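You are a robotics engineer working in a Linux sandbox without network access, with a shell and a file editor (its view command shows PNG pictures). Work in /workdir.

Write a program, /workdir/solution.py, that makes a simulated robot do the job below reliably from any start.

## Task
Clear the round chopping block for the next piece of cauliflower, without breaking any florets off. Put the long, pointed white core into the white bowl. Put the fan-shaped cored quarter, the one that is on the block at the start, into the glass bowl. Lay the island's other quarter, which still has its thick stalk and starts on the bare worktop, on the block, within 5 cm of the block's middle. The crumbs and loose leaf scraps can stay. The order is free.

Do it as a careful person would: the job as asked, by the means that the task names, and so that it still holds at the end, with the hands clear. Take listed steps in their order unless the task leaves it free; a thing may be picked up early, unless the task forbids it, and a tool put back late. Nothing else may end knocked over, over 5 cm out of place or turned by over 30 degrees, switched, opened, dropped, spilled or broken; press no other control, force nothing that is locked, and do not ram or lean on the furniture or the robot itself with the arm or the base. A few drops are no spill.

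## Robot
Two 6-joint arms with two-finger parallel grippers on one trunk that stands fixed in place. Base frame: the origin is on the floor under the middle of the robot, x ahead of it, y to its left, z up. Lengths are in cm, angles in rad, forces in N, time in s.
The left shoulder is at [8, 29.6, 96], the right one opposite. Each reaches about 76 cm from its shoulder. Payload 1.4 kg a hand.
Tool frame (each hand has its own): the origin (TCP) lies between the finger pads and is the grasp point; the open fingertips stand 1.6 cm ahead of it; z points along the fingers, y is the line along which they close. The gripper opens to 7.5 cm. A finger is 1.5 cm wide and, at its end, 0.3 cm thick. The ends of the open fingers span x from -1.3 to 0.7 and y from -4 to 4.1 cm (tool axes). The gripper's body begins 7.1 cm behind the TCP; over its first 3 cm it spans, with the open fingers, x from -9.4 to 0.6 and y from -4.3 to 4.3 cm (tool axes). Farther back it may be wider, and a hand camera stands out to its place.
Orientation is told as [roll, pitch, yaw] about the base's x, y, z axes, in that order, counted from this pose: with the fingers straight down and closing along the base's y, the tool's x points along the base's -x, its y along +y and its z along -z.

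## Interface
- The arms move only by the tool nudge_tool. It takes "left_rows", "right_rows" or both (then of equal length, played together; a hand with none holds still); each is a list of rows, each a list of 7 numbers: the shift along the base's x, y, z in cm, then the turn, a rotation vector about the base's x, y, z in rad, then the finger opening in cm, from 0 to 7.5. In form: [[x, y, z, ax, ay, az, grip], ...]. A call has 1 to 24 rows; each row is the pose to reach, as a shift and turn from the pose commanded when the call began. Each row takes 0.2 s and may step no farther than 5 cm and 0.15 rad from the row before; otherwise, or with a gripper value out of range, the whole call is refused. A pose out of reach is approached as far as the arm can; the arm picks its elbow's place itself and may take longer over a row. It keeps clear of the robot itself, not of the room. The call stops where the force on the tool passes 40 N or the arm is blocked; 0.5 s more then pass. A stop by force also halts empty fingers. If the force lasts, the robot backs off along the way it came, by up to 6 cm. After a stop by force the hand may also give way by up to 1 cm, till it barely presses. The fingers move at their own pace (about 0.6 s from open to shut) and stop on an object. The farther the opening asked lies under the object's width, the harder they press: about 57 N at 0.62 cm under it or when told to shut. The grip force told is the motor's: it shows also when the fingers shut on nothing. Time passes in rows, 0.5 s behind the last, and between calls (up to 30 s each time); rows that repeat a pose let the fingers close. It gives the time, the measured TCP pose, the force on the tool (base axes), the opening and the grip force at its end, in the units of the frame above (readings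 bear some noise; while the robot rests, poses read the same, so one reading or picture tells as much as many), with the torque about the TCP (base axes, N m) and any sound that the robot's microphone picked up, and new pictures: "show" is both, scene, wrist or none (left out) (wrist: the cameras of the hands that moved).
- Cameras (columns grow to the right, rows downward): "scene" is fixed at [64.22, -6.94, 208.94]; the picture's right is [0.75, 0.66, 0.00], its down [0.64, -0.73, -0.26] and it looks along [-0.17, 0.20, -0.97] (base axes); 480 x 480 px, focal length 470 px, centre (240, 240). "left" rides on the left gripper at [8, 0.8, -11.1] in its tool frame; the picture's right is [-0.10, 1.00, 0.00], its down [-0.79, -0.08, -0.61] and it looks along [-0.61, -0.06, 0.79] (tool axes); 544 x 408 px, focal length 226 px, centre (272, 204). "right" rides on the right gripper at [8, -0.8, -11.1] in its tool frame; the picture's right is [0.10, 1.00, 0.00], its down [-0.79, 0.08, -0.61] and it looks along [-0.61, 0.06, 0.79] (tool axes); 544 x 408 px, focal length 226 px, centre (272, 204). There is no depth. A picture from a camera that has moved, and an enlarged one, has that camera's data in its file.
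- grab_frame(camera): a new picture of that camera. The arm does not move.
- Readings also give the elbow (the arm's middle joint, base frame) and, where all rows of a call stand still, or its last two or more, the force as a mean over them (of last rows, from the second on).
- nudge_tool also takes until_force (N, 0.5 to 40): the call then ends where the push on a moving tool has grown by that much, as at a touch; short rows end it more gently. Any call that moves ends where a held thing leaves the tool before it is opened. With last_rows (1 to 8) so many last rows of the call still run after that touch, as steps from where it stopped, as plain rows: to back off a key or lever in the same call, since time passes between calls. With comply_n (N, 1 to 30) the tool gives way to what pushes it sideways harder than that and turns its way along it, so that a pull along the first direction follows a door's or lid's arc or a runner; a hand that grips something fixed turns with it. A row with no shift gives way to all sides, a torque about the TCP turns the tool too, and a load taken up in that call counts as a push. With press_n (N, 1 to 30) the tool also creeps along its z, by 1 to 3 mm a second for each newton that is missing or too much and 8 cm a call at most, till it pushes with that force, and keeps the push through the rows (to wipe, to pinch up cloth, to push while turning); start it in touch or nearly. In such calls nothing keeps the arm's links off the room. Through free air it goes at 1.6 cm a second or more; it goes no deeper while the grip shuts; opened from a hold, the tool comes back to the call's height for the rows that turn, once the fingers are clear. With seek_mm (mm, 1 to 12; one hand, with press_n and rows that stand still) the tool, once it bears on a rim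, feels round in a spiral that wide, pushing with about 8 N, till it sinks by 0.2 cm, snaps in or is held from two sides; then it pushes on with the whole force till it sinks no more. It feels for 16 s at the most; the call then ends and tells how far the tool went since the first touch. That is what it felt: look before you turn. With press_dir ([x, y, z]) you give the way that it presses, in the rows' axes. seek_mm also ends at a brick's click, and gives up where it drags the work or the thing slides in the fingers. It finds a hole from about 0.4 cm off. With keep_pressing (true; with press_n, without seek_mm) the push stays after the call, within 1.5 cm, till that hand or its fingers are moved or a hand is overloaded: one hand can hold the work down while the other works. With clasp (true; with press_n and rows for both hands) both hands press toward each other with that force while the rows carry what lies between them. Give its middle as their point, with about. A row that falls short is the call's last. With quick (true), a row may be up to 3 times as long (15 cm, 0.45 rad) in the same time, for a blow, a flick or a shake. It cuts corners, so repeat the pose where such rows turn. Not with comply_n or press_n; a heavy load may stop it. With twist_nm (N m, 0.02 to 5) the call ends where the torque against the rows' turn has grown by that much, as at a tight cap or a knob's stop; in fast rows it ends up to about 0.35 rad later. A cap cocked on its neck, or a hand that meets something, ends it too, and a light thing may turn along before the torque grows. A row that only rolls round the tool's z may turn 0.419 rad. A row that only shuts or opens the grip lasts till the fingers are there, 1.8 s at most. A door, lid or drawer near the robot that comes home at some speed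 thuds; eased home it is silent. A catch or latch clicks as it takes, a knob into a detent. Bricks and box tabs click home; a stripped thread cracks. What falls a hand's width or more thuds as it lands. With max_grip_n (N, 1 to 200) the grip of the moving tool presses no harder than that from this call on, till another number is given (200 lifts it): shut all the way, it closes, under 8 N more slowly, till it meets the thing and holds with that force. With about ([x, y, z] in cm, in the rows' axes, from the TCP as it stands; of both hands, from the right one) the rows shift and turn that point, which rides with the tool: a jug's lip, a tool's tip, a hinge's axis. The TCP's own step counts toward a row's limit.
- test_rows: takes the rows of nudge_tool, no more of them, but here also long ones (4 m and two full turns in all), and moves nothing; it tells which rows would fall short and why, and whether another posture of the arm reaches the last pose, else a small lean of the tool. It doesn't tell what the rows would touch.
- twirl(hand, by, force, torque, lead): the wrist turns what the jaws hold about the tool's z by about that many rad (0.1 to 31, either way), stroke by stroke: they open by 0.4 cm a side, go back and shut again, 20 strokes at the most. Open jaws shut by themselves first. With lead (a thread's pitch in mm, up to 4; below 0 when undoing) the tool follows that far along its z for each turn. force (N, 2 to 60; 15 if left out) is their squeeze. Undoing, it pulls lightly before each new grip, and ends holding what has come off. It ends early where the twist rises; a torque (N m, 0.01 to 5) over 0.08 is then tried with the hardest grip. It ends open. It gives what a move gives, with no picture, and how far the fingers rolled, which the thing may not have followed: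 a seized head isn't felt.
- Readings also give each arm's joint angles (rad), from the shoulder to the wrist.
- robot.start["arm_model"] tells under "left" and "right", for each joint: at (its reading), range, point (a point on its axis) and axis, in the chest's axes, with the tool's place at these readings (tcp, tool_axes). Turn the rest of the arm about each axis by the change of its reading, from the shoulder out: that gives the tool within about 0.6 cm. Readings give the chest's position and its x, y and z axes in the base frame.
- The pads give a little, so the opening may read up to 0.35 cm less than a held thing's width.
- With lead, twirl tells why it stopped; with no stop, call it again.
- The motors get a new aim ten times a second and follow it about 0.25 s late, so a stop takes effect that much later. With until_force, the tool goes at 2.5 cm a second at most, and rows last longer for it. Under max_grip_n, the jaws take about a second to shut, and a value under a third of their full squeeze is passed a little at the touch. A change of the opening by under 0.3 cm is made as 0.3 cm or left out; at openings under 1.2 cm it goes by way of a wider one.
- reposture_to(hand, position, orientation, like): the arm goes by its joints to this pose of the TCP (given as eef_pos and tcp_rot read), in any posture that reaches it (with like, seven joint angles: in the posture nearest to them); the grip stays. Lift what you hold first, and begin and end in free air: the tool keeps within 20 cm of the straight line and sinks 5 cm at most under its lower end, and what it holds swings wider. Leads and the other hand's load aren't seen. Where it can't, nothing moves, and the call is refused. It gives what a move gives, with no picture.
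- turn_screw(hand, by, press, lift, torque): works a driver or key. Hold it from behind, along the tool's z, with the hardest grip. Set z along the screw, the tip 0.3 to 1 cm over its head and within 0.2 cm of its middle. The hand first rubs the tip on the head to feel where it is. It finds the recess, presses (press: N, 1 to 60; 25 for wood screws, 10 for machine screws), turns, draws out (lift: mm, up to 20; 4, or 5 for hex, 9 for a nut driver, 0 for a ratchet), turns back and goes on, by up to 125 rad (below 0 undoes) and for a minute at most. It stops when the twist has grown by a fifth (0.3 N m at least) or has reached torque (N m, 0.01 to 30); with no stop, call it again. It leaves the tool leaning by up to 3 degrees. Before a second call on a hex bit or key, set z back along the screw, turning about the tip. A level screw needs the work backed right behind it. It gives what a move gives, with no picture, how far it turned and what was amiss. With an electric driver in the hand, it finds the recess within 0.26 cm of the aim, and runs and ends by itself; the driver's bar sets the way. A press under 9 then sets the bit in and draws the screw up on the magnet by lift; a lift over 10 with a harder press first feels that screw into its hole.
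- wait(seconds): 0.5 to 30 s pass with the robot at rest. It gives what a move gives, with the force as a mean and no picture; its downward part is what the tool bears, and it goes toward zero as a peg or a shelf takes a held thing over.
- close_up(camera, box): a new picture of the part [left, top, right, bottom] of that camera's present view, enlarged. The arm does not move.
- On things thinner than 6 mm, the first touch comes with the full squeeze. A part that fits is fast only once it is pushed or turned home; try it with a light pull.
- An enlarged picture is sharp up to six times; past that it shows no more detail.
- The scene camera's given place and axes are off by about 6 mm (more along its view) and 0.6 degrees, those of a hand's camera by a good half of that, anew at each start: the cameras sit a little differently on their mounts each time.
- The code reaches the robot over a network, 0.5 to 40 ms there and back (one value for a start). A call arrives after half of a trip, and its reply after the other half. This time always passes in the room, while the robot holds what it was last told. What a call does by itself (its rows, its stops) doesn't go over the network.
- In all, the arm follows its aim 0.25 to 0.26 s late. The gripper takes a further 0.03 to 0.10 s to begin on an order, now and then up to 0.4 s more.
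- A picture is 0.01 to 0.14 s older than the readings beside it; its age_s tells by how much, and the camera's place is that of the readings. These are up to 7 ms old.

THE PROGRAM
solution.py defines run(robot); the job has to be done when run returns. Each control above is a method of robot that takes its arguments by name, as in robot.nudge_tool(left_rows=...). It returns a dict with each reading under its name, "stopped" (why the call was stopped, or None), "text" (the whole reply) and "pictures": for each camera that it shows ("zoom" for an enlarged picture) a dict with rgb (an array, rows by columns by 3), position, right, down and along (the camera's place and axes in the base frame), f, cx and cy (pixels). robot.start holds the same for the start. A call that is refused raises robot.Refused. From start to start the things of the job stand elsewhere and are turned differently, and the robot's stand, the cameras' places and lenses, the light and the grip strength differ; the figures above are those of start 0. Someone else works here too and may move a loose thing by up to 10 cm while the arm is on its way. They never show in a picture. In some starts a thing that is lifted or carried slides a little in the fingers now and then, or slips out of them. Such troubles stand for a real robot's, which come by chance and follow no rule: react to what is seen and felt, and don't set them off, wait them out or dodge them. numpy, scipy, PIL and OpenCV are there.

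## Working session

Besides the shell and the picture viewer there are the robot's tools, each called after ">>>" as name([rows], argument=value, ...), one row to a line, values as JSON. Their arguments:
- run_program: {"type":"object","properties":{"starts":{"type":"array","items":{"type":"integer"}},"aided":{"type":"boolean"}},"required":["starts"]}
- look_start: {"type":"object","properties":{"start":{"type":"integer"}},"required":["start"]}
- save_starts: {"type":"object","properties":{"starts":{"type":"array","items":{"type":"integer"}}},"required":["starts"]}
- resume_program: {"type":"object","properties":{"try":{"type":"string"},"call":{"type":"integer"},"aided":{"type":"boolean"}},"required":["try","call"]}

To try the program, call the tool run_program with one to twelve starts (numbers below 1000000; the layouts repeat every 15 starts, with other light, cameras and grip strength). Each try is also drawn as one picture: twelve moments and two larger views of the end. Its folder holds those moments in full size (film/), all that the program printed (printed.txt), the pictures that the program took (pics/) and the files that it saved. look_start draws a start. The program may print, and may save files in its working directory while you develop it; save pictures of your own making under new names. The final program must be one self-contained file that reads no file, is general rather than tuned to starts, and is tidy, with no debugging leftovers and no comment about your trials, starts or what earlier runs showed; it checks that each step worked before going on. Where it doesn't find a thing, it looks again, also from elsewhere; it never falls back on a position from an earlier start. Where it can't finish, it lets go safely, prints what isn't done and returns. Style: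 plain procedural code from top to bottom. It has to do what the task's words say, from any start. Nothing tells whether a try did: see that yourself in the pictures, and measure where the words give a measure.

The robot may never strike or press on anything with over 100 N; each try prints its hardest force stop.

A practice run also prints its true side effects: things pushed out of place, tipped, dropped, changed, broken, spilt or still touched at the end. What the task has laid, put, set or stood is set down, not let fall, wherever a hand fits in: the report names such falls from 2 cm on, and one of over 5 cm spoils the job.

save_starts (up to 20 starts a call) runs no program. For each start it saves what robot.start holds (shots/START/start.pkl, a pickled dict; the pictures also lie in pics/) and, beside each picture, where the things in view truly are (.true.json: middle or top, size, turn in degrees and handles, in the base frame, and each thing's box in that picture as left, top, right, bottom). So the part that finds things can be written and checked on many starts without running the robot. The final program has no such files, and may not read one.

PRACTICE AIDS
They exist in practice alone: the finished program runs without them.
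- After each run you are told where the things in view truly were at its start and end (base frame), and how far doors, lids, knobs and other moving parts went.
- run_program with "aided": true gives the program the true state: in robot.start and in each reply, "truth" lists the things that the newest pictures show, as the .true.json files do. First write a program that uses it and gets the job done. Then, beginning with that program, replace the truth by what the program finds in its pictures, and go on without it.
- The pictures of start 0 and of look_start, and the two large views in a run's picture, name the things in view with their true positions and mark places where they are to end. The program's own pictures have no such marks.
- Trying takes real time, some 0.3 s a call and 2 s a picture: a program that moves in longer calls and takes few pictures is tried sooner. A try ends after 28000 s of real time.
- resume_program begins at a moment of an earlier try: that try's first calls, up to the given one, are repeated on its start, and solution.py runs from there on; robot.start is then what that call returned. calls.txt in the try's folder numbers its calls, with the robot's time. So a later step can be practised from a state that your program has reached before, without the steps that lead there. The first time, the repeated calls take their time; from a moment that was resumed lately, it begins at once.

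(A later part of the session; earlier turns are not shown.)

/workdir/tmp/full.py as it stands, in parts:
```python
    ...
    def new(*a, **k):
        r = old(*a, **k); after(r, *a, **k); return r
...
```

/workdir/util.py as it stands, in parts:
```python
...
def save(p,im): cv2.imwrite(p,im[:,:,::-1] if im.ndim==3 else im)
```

```bash
cd /workdir && ls p*.py && cat p4*.py
```

```text
p0_head.py
p1_shapes.py
p2_geom.py
p3_vision.py
p4_plan.py
p5_job.py
planes.py


# ---------------------------------------------------------------- planning

def ground(job, places, widen=0.0):
    """The height of the worktop, the block or a bowl's inside at these places."""
    height = np.where(np.linalg.norm(places - job.places["block"], axis=-1) < BLOCK_RADIUS, BLOCK_TOP, WORKTOP)
    for bowl in BOWLS:
        radius = np.linalg.norm(places - job.places[bowl], axis=-1) + widen
        height = np.maximum(height, np.interp(radius, BOWL_RADII, BOWL_HEIGHTS, right=WORKTOP))
    return height


def distance_table(radii, heights, foot):
    """Signed distances to a round solid on the worktop, by radius and by height over 80 cm, in mm steps.
    Its top has this profile, and its side narrows down to the radius of its foot."""
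    radius, height = np.mgrid[0:50:0.1, 80:140:0.1]
    side = radii[-1] - (radii[-1] - foot) * ((heights[-1] - height) / (heights[-1] - WORKTOP))
    solid = (height < np.interp(radius, radii, heights, right=WORKTOP)) & (radius < side) | (height < WORKTOP)
    return 0.1 * (ndimage.distance_transform_edt(~solid) - ndimage.distance_transform_edt(solid))


def clearance(job, centres, radii, ignore=None):
    """The least gap between the balls and the room, the pieces and the robot's trunk."""
    height = centres[..., 2]
    to_island = np.maximum(job.edge - centres[..., 0], height - WORKTOP)
    to_trunk = np.maximum(centres[..., 0] - 12, height - 100)
    gaps = np.minimum(to_island, to_trunk)
    for name in job.places.keys() & VESSELS:
        radius = np.linalg.norm(centres[..., :2] - job.places[name], axis=-1)
        cells = np.minimum(10 * radius + 0.5, 499).astype(int), np.clip(10 * height - 799.5, 0, 599).astype(int)
        gaps = np.minimum(gaps, job.tables[name][cells])
    normals = directions(60).T
    for name, placed in job.pieces.items():
        if name != ignore:
            near = np.linalg.norm(centres - placed[:3, 3], axis=-1) < 20
            extents = (apply(placed, job.meshes[name][0]) @ normals).max(0)
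            gaps[near] = np.minimum(gaps[near], (centres[near] @ normals - extents).max(-1))
    return (gaps - radii).min(-1)


def arm_clearance(job, hand, joints, opening, ignore=None):
    """The arm's clearance, less a margin that grows with the distance from the fingertips."""
    centres, radii = arm_balls(job, hand, joints, opening)
    fingertips = centres[..., :4, :].mean(-2, keepdims=True)
    margins = np.minimum(0.11 * np.linalg.norm(centres - fingertips, axis=-1) - 0.45, 1.0)
    return clearance(job, centres, radii + margins, ignore)


def shortfall(value, wanted):
    """From 0 where the value is as wanted to 1 where it is 0, and steeply on from there."""
    lack = np.maximum(1 - value / wanted, 0)
    return lack ** 2 + 10 * np.maximum(lack - 1, 0)


def grasp_distance(first, second):
    """How much two poses differ, a radian counting as 5 cm."""
    return np.linalg.norm(step_between(first, second) * [1, 1, 1, 5, 5, 5], axis=-1)


def tool_pose(position, closing, ahead):
    closing = unit(closing)
    ahead = unit(ahead - closing * (ahead @ closing))
    return pose(position, Rotation.from_matrix(np.column_stack([np.cross(closing, ahead), closing, ahead])).as_rotvec())


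def quarter_grasps(job, name):
    """Tool poses in the world that pinch a quarter, with the width that they grip and their cost."""
    for row in np.array(GRASPS[name]):
        tool = job.pieces[name] @ tool_pose(row[:3] / 10, row[3:6], row[6:9])
        for angle in np.linspace(-row[9], row[9], 2 * int(row[9] / 4) + 1):
            turn = pose(PAD_POINTS[name], (0, np.radians(angle), 0)) @ pose(-PAD_POINTS[name])
            yield tool @ turn, row[10] / 10, row[11] + 0.5 * (angle / row[9]) ** 2


def core_grasps(job, name):
    """The same for the core: across its thick end, with the lower fingertip down at its support and
    the rest of the hand above the scraps, and rather with its tip on the camera's side, so that it
    can be stood on the bottom of the bowl."""
    placed = job.pieces[name]
    choices = product((-1.9, -1.3, -0.7), np.linspace(-0.2, 0.2, 5), np.linspace(-0.6, 0.6, 11), (0, np.pi),
                      np.linspace(-0.75, 0.75, 11))
    station, yaw, tilt, side, slant = np.array(list(choices)).T[..., None]
    heading = np.arctan2(placed[1, 1], placed[0, 1])
    tools = (pose(placed[:3, 3] + station * placed[:3, 1], (heading + yaw) * [0, 0, 1])
             @ pose(turn=(np.pi + tilt) * [1, 0, 0]) @ pose(turn=slant * [0, 1, 0])
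             @ pose((0, 0, -1), side * [0, 0, 1]))
    section = apply(placed, CORE_SECTION + [0, -1.3, 0])
    across = apply(np.linalg.inv(tools), section)[..., 1]
    tools = tools @ pose(np.outer(across.max(1) + across.min(1), [0, 0.5, 0]))
    upward = unit([0, 0, 1] - tools[:, :3, 1] * tools[:, 2:3, 1])

    def height_of(balls):
        return (apply(tools, balls[:, :3])[..., 2] - balls[:, 3]).min(1, keepdims=True) - section[:, 2].min()

    tools[:, :3, 3] -= upward * (height_of(gripper_balls(3.3)[:4]) - 0.1) / upward[:, 2:]
    gripper = gripper_balls(OPENINGS[name])
    over_scraps = height_of(gripper[gripper[:, 2] < -4]) - 0.8
    costs = (station + 1.3) ** 2 + (yaw / 0.15) ** 2 + (tilt / 0.5) ** 4 + slant ** 2 + 3 * (side > 0)
    costs += 2 * shortfall(over_scraps, 1.2)
    return zip(tools, np.ptp(across, axis=1), costs[:, 0])


def twisting(name, tools, placed):
    """A cost for the torque with which the piece's weight would turn it between the fingers."""
    lever = np.cross(placed[..., :3, 3] - tools[..., :3, 3], tools[..., :3, 1])[..., 2]
    return (0.03 if name == "core" else 0.4) * lever ** 2


def grasps_of(job, name):
    """Arrays of the piece's grasps in its own frame, of their widths and of their costs."""
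    tools, widths, costs = map(np.array, zip(*(core_grasps if name == "core" else quarter_grasps)(job, name)))
    return np.linalg.inv(job.pieces[name]) @ tools, widths, costs


def pick_costs(job, hand, name, placed, grasps):
    """How awkward it is for the arm to bring the hand to each of these grasps and lift the piece.
    At the core, the fingertips are meant to brush its support."""
    tools = placed @ grasps
    lowest = pose((0, 0, 1.2 * (name == "core"))) @ tools
    joints = joints_for(job, hand, np.array([lowest, backed(tools, 3), backed(tools, 6), pose((0, 0, 2)) @ tools]))
    room, gap = joint_room(joints).min(0), arm_clearance(job, hand, joints, OPENINGS[name], name).min(0)
    stretch = max(np.linalg.norm(placed[:2, 3] - [6, 30 * SIDES[hand]]) - 40, 0)
    costs = 3 * shortfall(room, 0.22) + 3 * shortfall(gap, 0.8) + twisting(name, tools, placed) + 0.02 * stretch
    for failed in job.failed[name]:
        costs += 1.5 * (grasp_distance(grasps, failed) < 2.8)
    return np.where((room > 0.03) & (gap > 0), costs, np.inf)


def minimise(costs_of, spread, count, rounds):
    """Differential evolution from a cloud of this spread. Returns the best vector and its cost."""
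    rng = np.random.default_rng(0)
    crowd = spread * rng.normal(size=(8 * count, len(spread)))
    costs = costs_of(crowd)
    for _ in range(rounds):
        order = np.argsort(costs)[:count]
        crowd, costs = crowd[order], costs[order]
        towards = rng.choice(crowd[:count // 4], count) - crowd
        trials = crowd + rng.uniform(0.2, 0.9, (count, 1)) * (towards + rng.permutation(crowd) - rng.permutation(crowd))
        new_costs = costs_of(trials)
        better = new_costs < costs
        crowd[better], costs[better] = trials[better], new_costs[better]
    return crowd[costs.argmin()], costs.min()


def plan_release(job, hand, name, in_hand, goal, effort=1):
    """The tool pose in which to set the piece down at the goal, and its cost: the piece is to
    touch down low, with room for the hand."""
    corners, lying, target, in_bowl = job.meshes[name][0], job.last_seen[name], job.places[goal], goal in BOWLS
    base = np.array([6, 30 * SIDES[hand]])
    swing = job.swings.get(goal, np.arctan2(*(target - base)[::-1]) - np.arctan2(*(lying[:2, 3] - base)[::-1]))
    start, floor = nudged(lying, np.r_[target - lying[:2, 3], 0, 0, 0, swing]), ground(job, target)
    tilt_weight = 25 if not in_bowl else 0 if name == "core" else 2

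    def set_down(steps):
        placed = nudged(start, steps)
        points, fall = apply(placed, corners), np.maximum(steps[:, 2] - 1, 0)
        rise = (ground(job, points[..., :2], 0.4) - points[..., 2]).max(1) + fall
        placed[:, 2, 3] += rise
        return placed, placed @ np.linalg.inv(in_hand), points[..., 2].min(1) + rise, fall

    def costs_of(steps):
        placed, tools, bottom, fall = set_down(steps)
        on_the_way = [withdrawn(name, tools, way) for way in (0, 3, 6)] + [pose((0, 0, 2)) @ tools]
        joints = joints_for(job, hand, np.array(on_the_way))
        tilt = np.arccos(np.clip(placed[:, 2, :3] @ lying[2, :3], -1, 1))
        return (1.5 * (bottom - floor) + 0.3 * (placed[:, 2, 3] - floor) + 4 * fall + tilt_weight * tilt ** 2
                + twisting(name, tools, placed) + (0.1 if in_bowl else 0.4) * (steps[:, :2] ** 2).sum(1)
                + 4 * shortfall(joint_room(joints).min(0) - 0.03, 0.17)
                + 8 * shortfall(arm_clearance(job, hand, joints[:3], OPENINGS[name], name).min(0), 1.0))

    spread = [2.5, 2.5, 1, 0.9, 0.9, 0.9] if in_bowl else [0.7, 0.7, 0, 0.15, 0.15, 0.6 * (goal not in job.swings)]
    step, cost = minimise(costs_of, np.array(spread), 80 * effort, 50 if in_bowl else 15)
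    return set_down(step[None])[1][0], cost


def plan_transfer(job, name, goal, hands, favoured=None, limit=40):
    """The cheapest way for one of the hands to bring the piece to the goal; None if there is none."""
    grasps, widths, own_costs = grasps_of(job, name)
    if favoured is not None:
        own_costs = own_costs - 1.5 * (grasp_distance(grasps, favoured) < 1.2)
    best = SimpleNamespace(name=None, cost=limit)
    for hand in hands:
        costs = own_costs + pick_costs(job, hand, name, job.pieces[name], grasps)
        for _ in range(20):
            index = costs.argmin()
            if costs[index] > best.cost:
                break
            release, more = plan_release(job, hand, name, np.linalg.inv(grasps[index]), goal)
            if costs[index] + more < best.cost:
                best = SimpleNamespace(name=name, goal=goal, hand=hand, grasp=grasps[index], width=widths[index],
                                       release=release, cost=costs[index] + more, release_cost=more)
            costs[grasp_distance(grasps, grasps[index]) < 1.5] = np.inf
    return best if best.name else None


def plan_relay(job, name, limit):
    """A move by the hand that is far from the goal to a bare place on the block, from which the
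    near hand can take the piece on; None unless both moves together cost less than the limit."""
    lay, corners = job.pieces[name], job.meshes[name][0]
    near, far = sorted(SIDES, key=lambda hand: -SIDES[hand] * job.places[GOALS[name]][1])
    grasps, _, own_costs = grasps_of(job, name)
    far_costs = own_costs + pick_costs(job, far, name, lay, grasps)
    if far_costs.min() > limit:
        return None
    giving, taking = np.argsort(far_costs)[:300:2], np.argsort(own_costs)[:1500][::1 + len(grasps) // 1000]
    rng, rise = np.random.default_rng(0), BLOCK_TOP - apply(lay, corners)[:, 2].min()
    best, least = np.r_[job.places["block"], 0], limit
    for breadth, count in (([12, 12, 0.8], 500), ([1, 1, 0.15], 80)):
        x, y, swing = (best + breadth * rng.normal(size=(40 * count, 3))).T
        poses = nudged(lay, np.column_stack(np.broadcast_arrays(x - lay[0, 3], y - lay[1, 3], rise, 0, 0, swing)))
        room = job.clutter.query(apply(poses, corners[::3])[..., :2])[0].min(1)
        for index in np.flatnonzero((room > 1) & (ground(job, poses[:, :2, 3]) == BLOCK_TOP))[:count]:
            cost = (8 * shortfall(room[index], 3.5)
                    + (far_costs[giving] + pick_costs(job, far, name, poses[index], grasps[giving])).min()
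                    + (own_costs[taking] + pick_costs(job, near, name, poses[index], grasps[taking])).min())
            if cost < least:
                best, least = np.array([x[index], y[index], swing[index]]), cost
    job.places["relay"], job.swings["relay"] = best[:2], best[2]
    plan = plan_transfer(job, name, "relay", [far], limit=limit) if least < limit else None
    if plan is None:
        return None
    job.pieces[name] = job.last_seen[name] = plan.release @ np.linalg.inv(plan.grasp)
    onward = plan_transfer(job, name, GOALS[name], [near], limit=limit - plan.cost)
    job.pieces[name] = job.last_seen[name] = lay
    return plan if onward else None


def plan_push(job, name, limit):
    """For a piece that is hard to get at: the turn that frees it, and a level line along which shut
    fingers push at one of its ends to turn it so. None unless that and the pick cost less than the limit."""
    lay, (grasps, _, own_costs) = job.pieces[name], grasps_of(job, name)

    def pick_cost(slide, turn):
        pushed = nudged(lay, [slide, 0, 0, 0, 0, turn])
        return min((own_costs + pick_costs(job, hand, name, pushed, grasps)).min() for hand in SIDES)

    turns = np.arange(-1.5, 1.6, 0.2)
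    turn_costs = [max(pick_cost(0, turn), pick_cost(2, turn)) for turn in turns] + 2 * np.abs(turns)
    turn = turns[turn_costs.argmin()]
    heading, pitch, roll = np.mgrid[-1.6:1.7:0.2, 0.4:1.3:0.15, -1.2:1.3:0.4].reshape(3, -1, 1)
    frames = pose(lay[:3, 3], heading * [0, 0, 1])
    corners = apply(np.linalg.inv(frames) @ lay, job.meshes[name][0])
    lever = -np.sign(turn) * 0.65 * (-np.sign(turn) * corners[..., 1]).max(1)
    front = np.where(np.abs(corners[..., 1] - lever[:, None]) < 1.5, corners[..., 0], 0).min(1)
    tools = frames @ pose(np.c_[front - 0.5, lever, 0.5 + 0 * lever], (np.pi / 2 + pitch) * [0, 1, 0])
    tools = tools @ pose((0, 0, -1.6), roll * [0, 0, 1])
    line = np.array([pose(way * frames[:, :3, 0]) @ tools for way in (-3, 0, PUSH_LENGTH)])
    best = SimpleNamespace(name=None, cost=limit)
    for hand in SIDES:
        joints = joints_for(job, hand, line)
        gaps = np.minimum(arm_clearance(job, hand, joints, 0, name).min(0), arm_clearance(job, hand, joints[0], 0))
        costs = 3 * shortfall(joint_room(joints).min(0), 0.3) + 6 * shortfall(gaps, 2) - 0.3 * np.abs(lever)
        costs = np.where(gaps > 0.3, costs + turn_costs.min() + 4, np.inf)
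        index = costs.argmin()
        if costs[index] < best.cost:
            best = SimpleNamespace(name=name, goal=None, hand=hand, grasp=np.linalg.inv(lay) @ tools[index],
                                   way=frames[index, :3, 0], turn=turn, cost=costs[index])
    return best if best.name else None


def raised(job, hand, tool, rise):
    """Joints for the tool this much higher, tipped up and drawn in as far as the arm needs for it."""
    outward = unit((tool[:3, 3] - [6, 30 * SIDES[hand], 0]) * [1, 1, 0])
    tips, pulls = np.mgrid[0:1.3:0.04, 0:8:1.0].reshape(2, -1, 1)
    steps = np.hstack([[0, 0, rise] - pulls * outward, tips * np.cross(outward, [0, 0, 1])])
    joints = joints_for(job, hand, nudged(tool, steps))
    wanted = np.clip(joint_room(joints_for(job, hand, tool)), 0.02 + 0.01 * rise, 0.15)
    return joints[np.argmin(tips[:, 0] + 0.15 * pulls[:, 0] + 100 * np.maximum(wanted - joint_room(joints), 0))]


def plan_path(job, hand, goal, carried=None):
    """Joint corners of the lowest clear way to the goal's joints: up, across and down."""
    start = read_joints(job, hand)
    ends = true_pose(job, hand, np.array([start, goal]))
    best, best_lack = None, np.inf
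    for height in np.arange(ends[:, 2, 3].min(), 128, 1.5):
        rises = np.maximum(height - ends[:, 2, 3], 0)
        corners = np.array([start, raised(job, hand, ends[0], rises[0]), raised(job, hand, ends[1], rises[1]), goal])
        joints = np.linspace(corners[:-1], corners[1:], 16, axis=1)
        gaps = arm_clearance(job, hand, joints, job.opening[hand], carried)
        if carried:
            points = apply(true_pose(job, hand, joints) @ job.in_hand, job.meshes[carried][0])
            gaps = np.minimum(gaps, clearance(job, points, 0, carried))
        wanted = np.array([min(gaps[0, 0], 2) - 0.3, 2.2, min(gaps[2, -1], 2) - 0.3])
        lack = np.maximum(wanted - gaps.min(1), 0).sum()
        if lack < best_lack - 0.05:
            best, best_lack = corners, lack
        if lack == 0:
            break
    return best
```

```bash
cd /workdir && python3 - <<'E'
from PIL import Image, ImageDraw
d='runs/041_start228/pics/'
names=['128_zoom','145_left','155_zoom','162_zoom','169_zoom','175_zoom','183_left','191_left','196_zoom','210_left','220_zoom','227_left','236_left','240_zoom','251_left','255_left']
W,H=400,300
im=Image.new('RGB',(4*W,4*H))
for i,n in enumerate(names):
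    a=Image.open(d+n+'.png').convert('RGB')
    a.thumbnail((W,H))
    im.paste(a,((i%4)*W,(i//4)*H))
    ImageDraw.Draw(im).text(((i%4)*W+4,(i//4)*H+4),n,fill=(255,255,0))
im.save('tmp/m228.png')
E
sed -n 120,136p runs/041_start228/calls.txt
```

```text
120 166.7 s nudge_tool
121 166.7 s grab_frame
122 168.4 s nudge_tool
123 168.4 s grab_frame
124 171.8 s nudge_tool
125 173.3 s nudge_tool
126 175.2 s nudge_tool
127 176.3 s nudge_tool
128 178.2 s nudge_tool
129 179.4 s nudge_tool
130 182.9 s nudge_tool
131 182.9 s grab_frame
132 183.1 s close_up
133 186.9 s nudge_tool
134 189.4 s nudge_tool
135 190.3 s nudge_tool
136 193.2 s nudge_tool
```

View /workdir/tmp/m228.png

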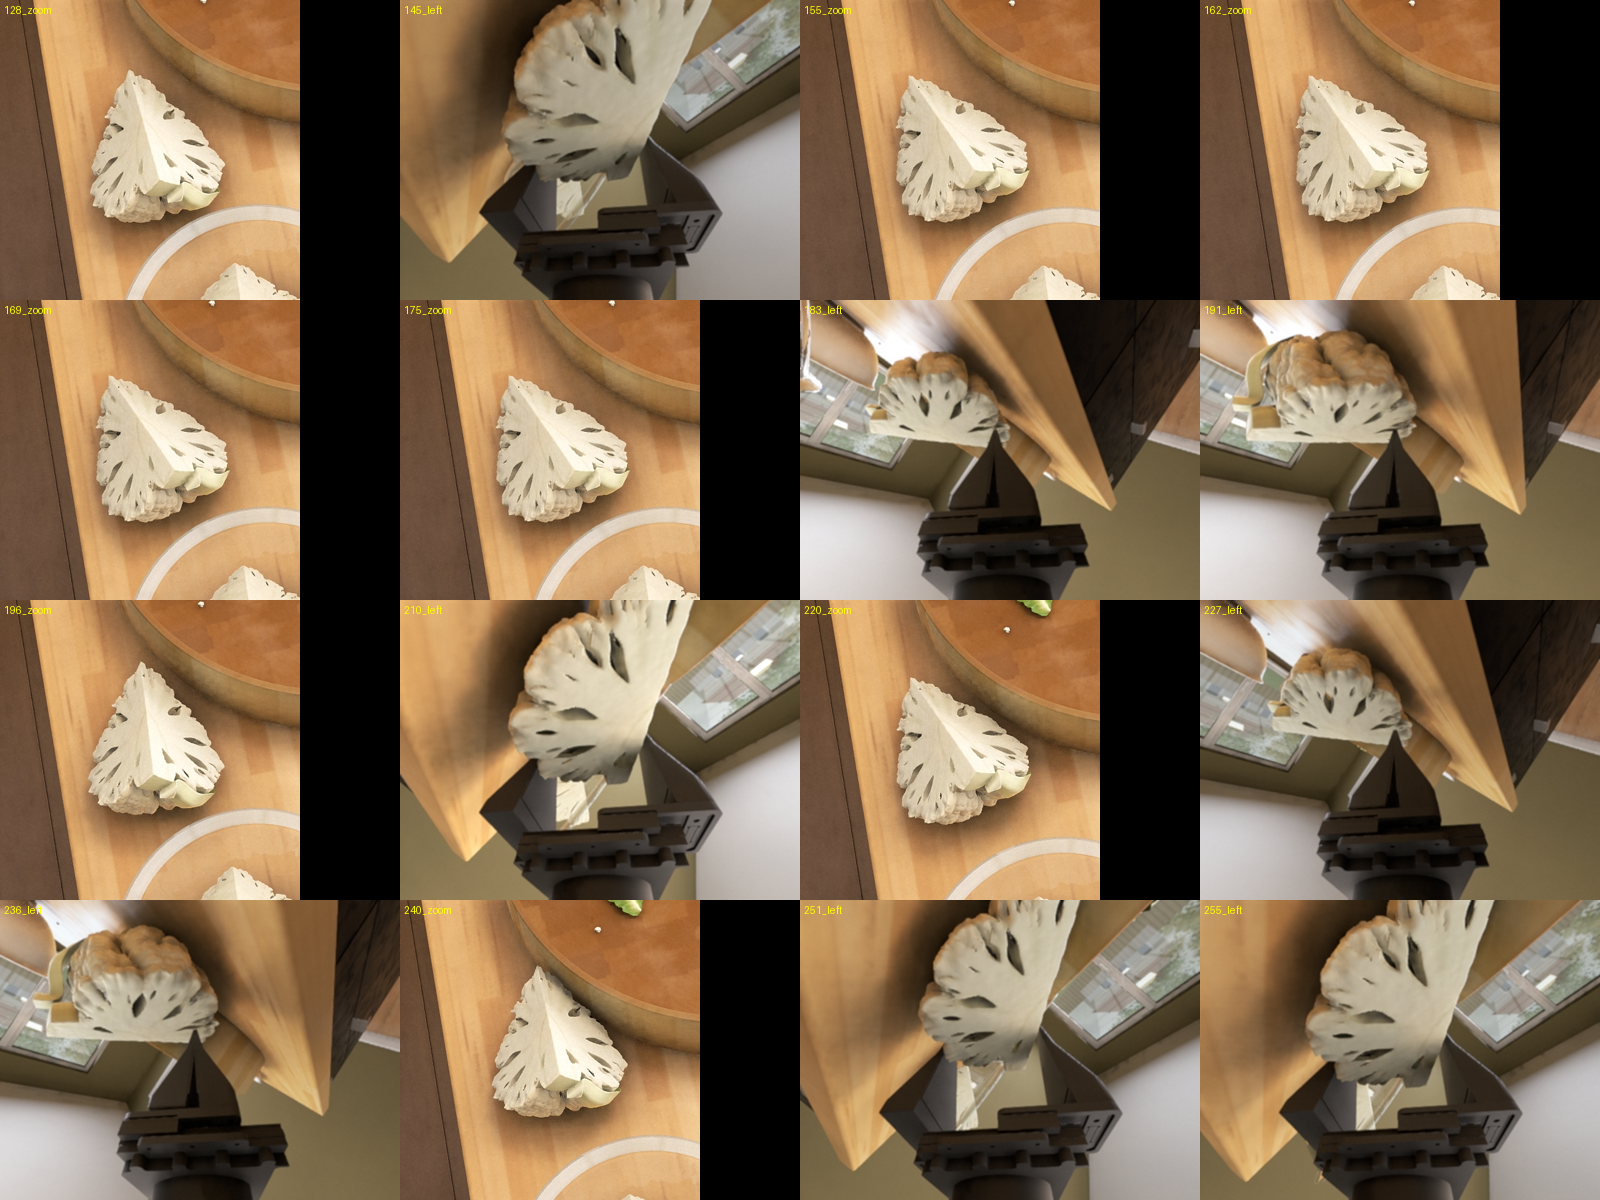

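```bash
cd /workdir; cmp solution.py tmp/solution_041.py && echo same
```

```text
same
```

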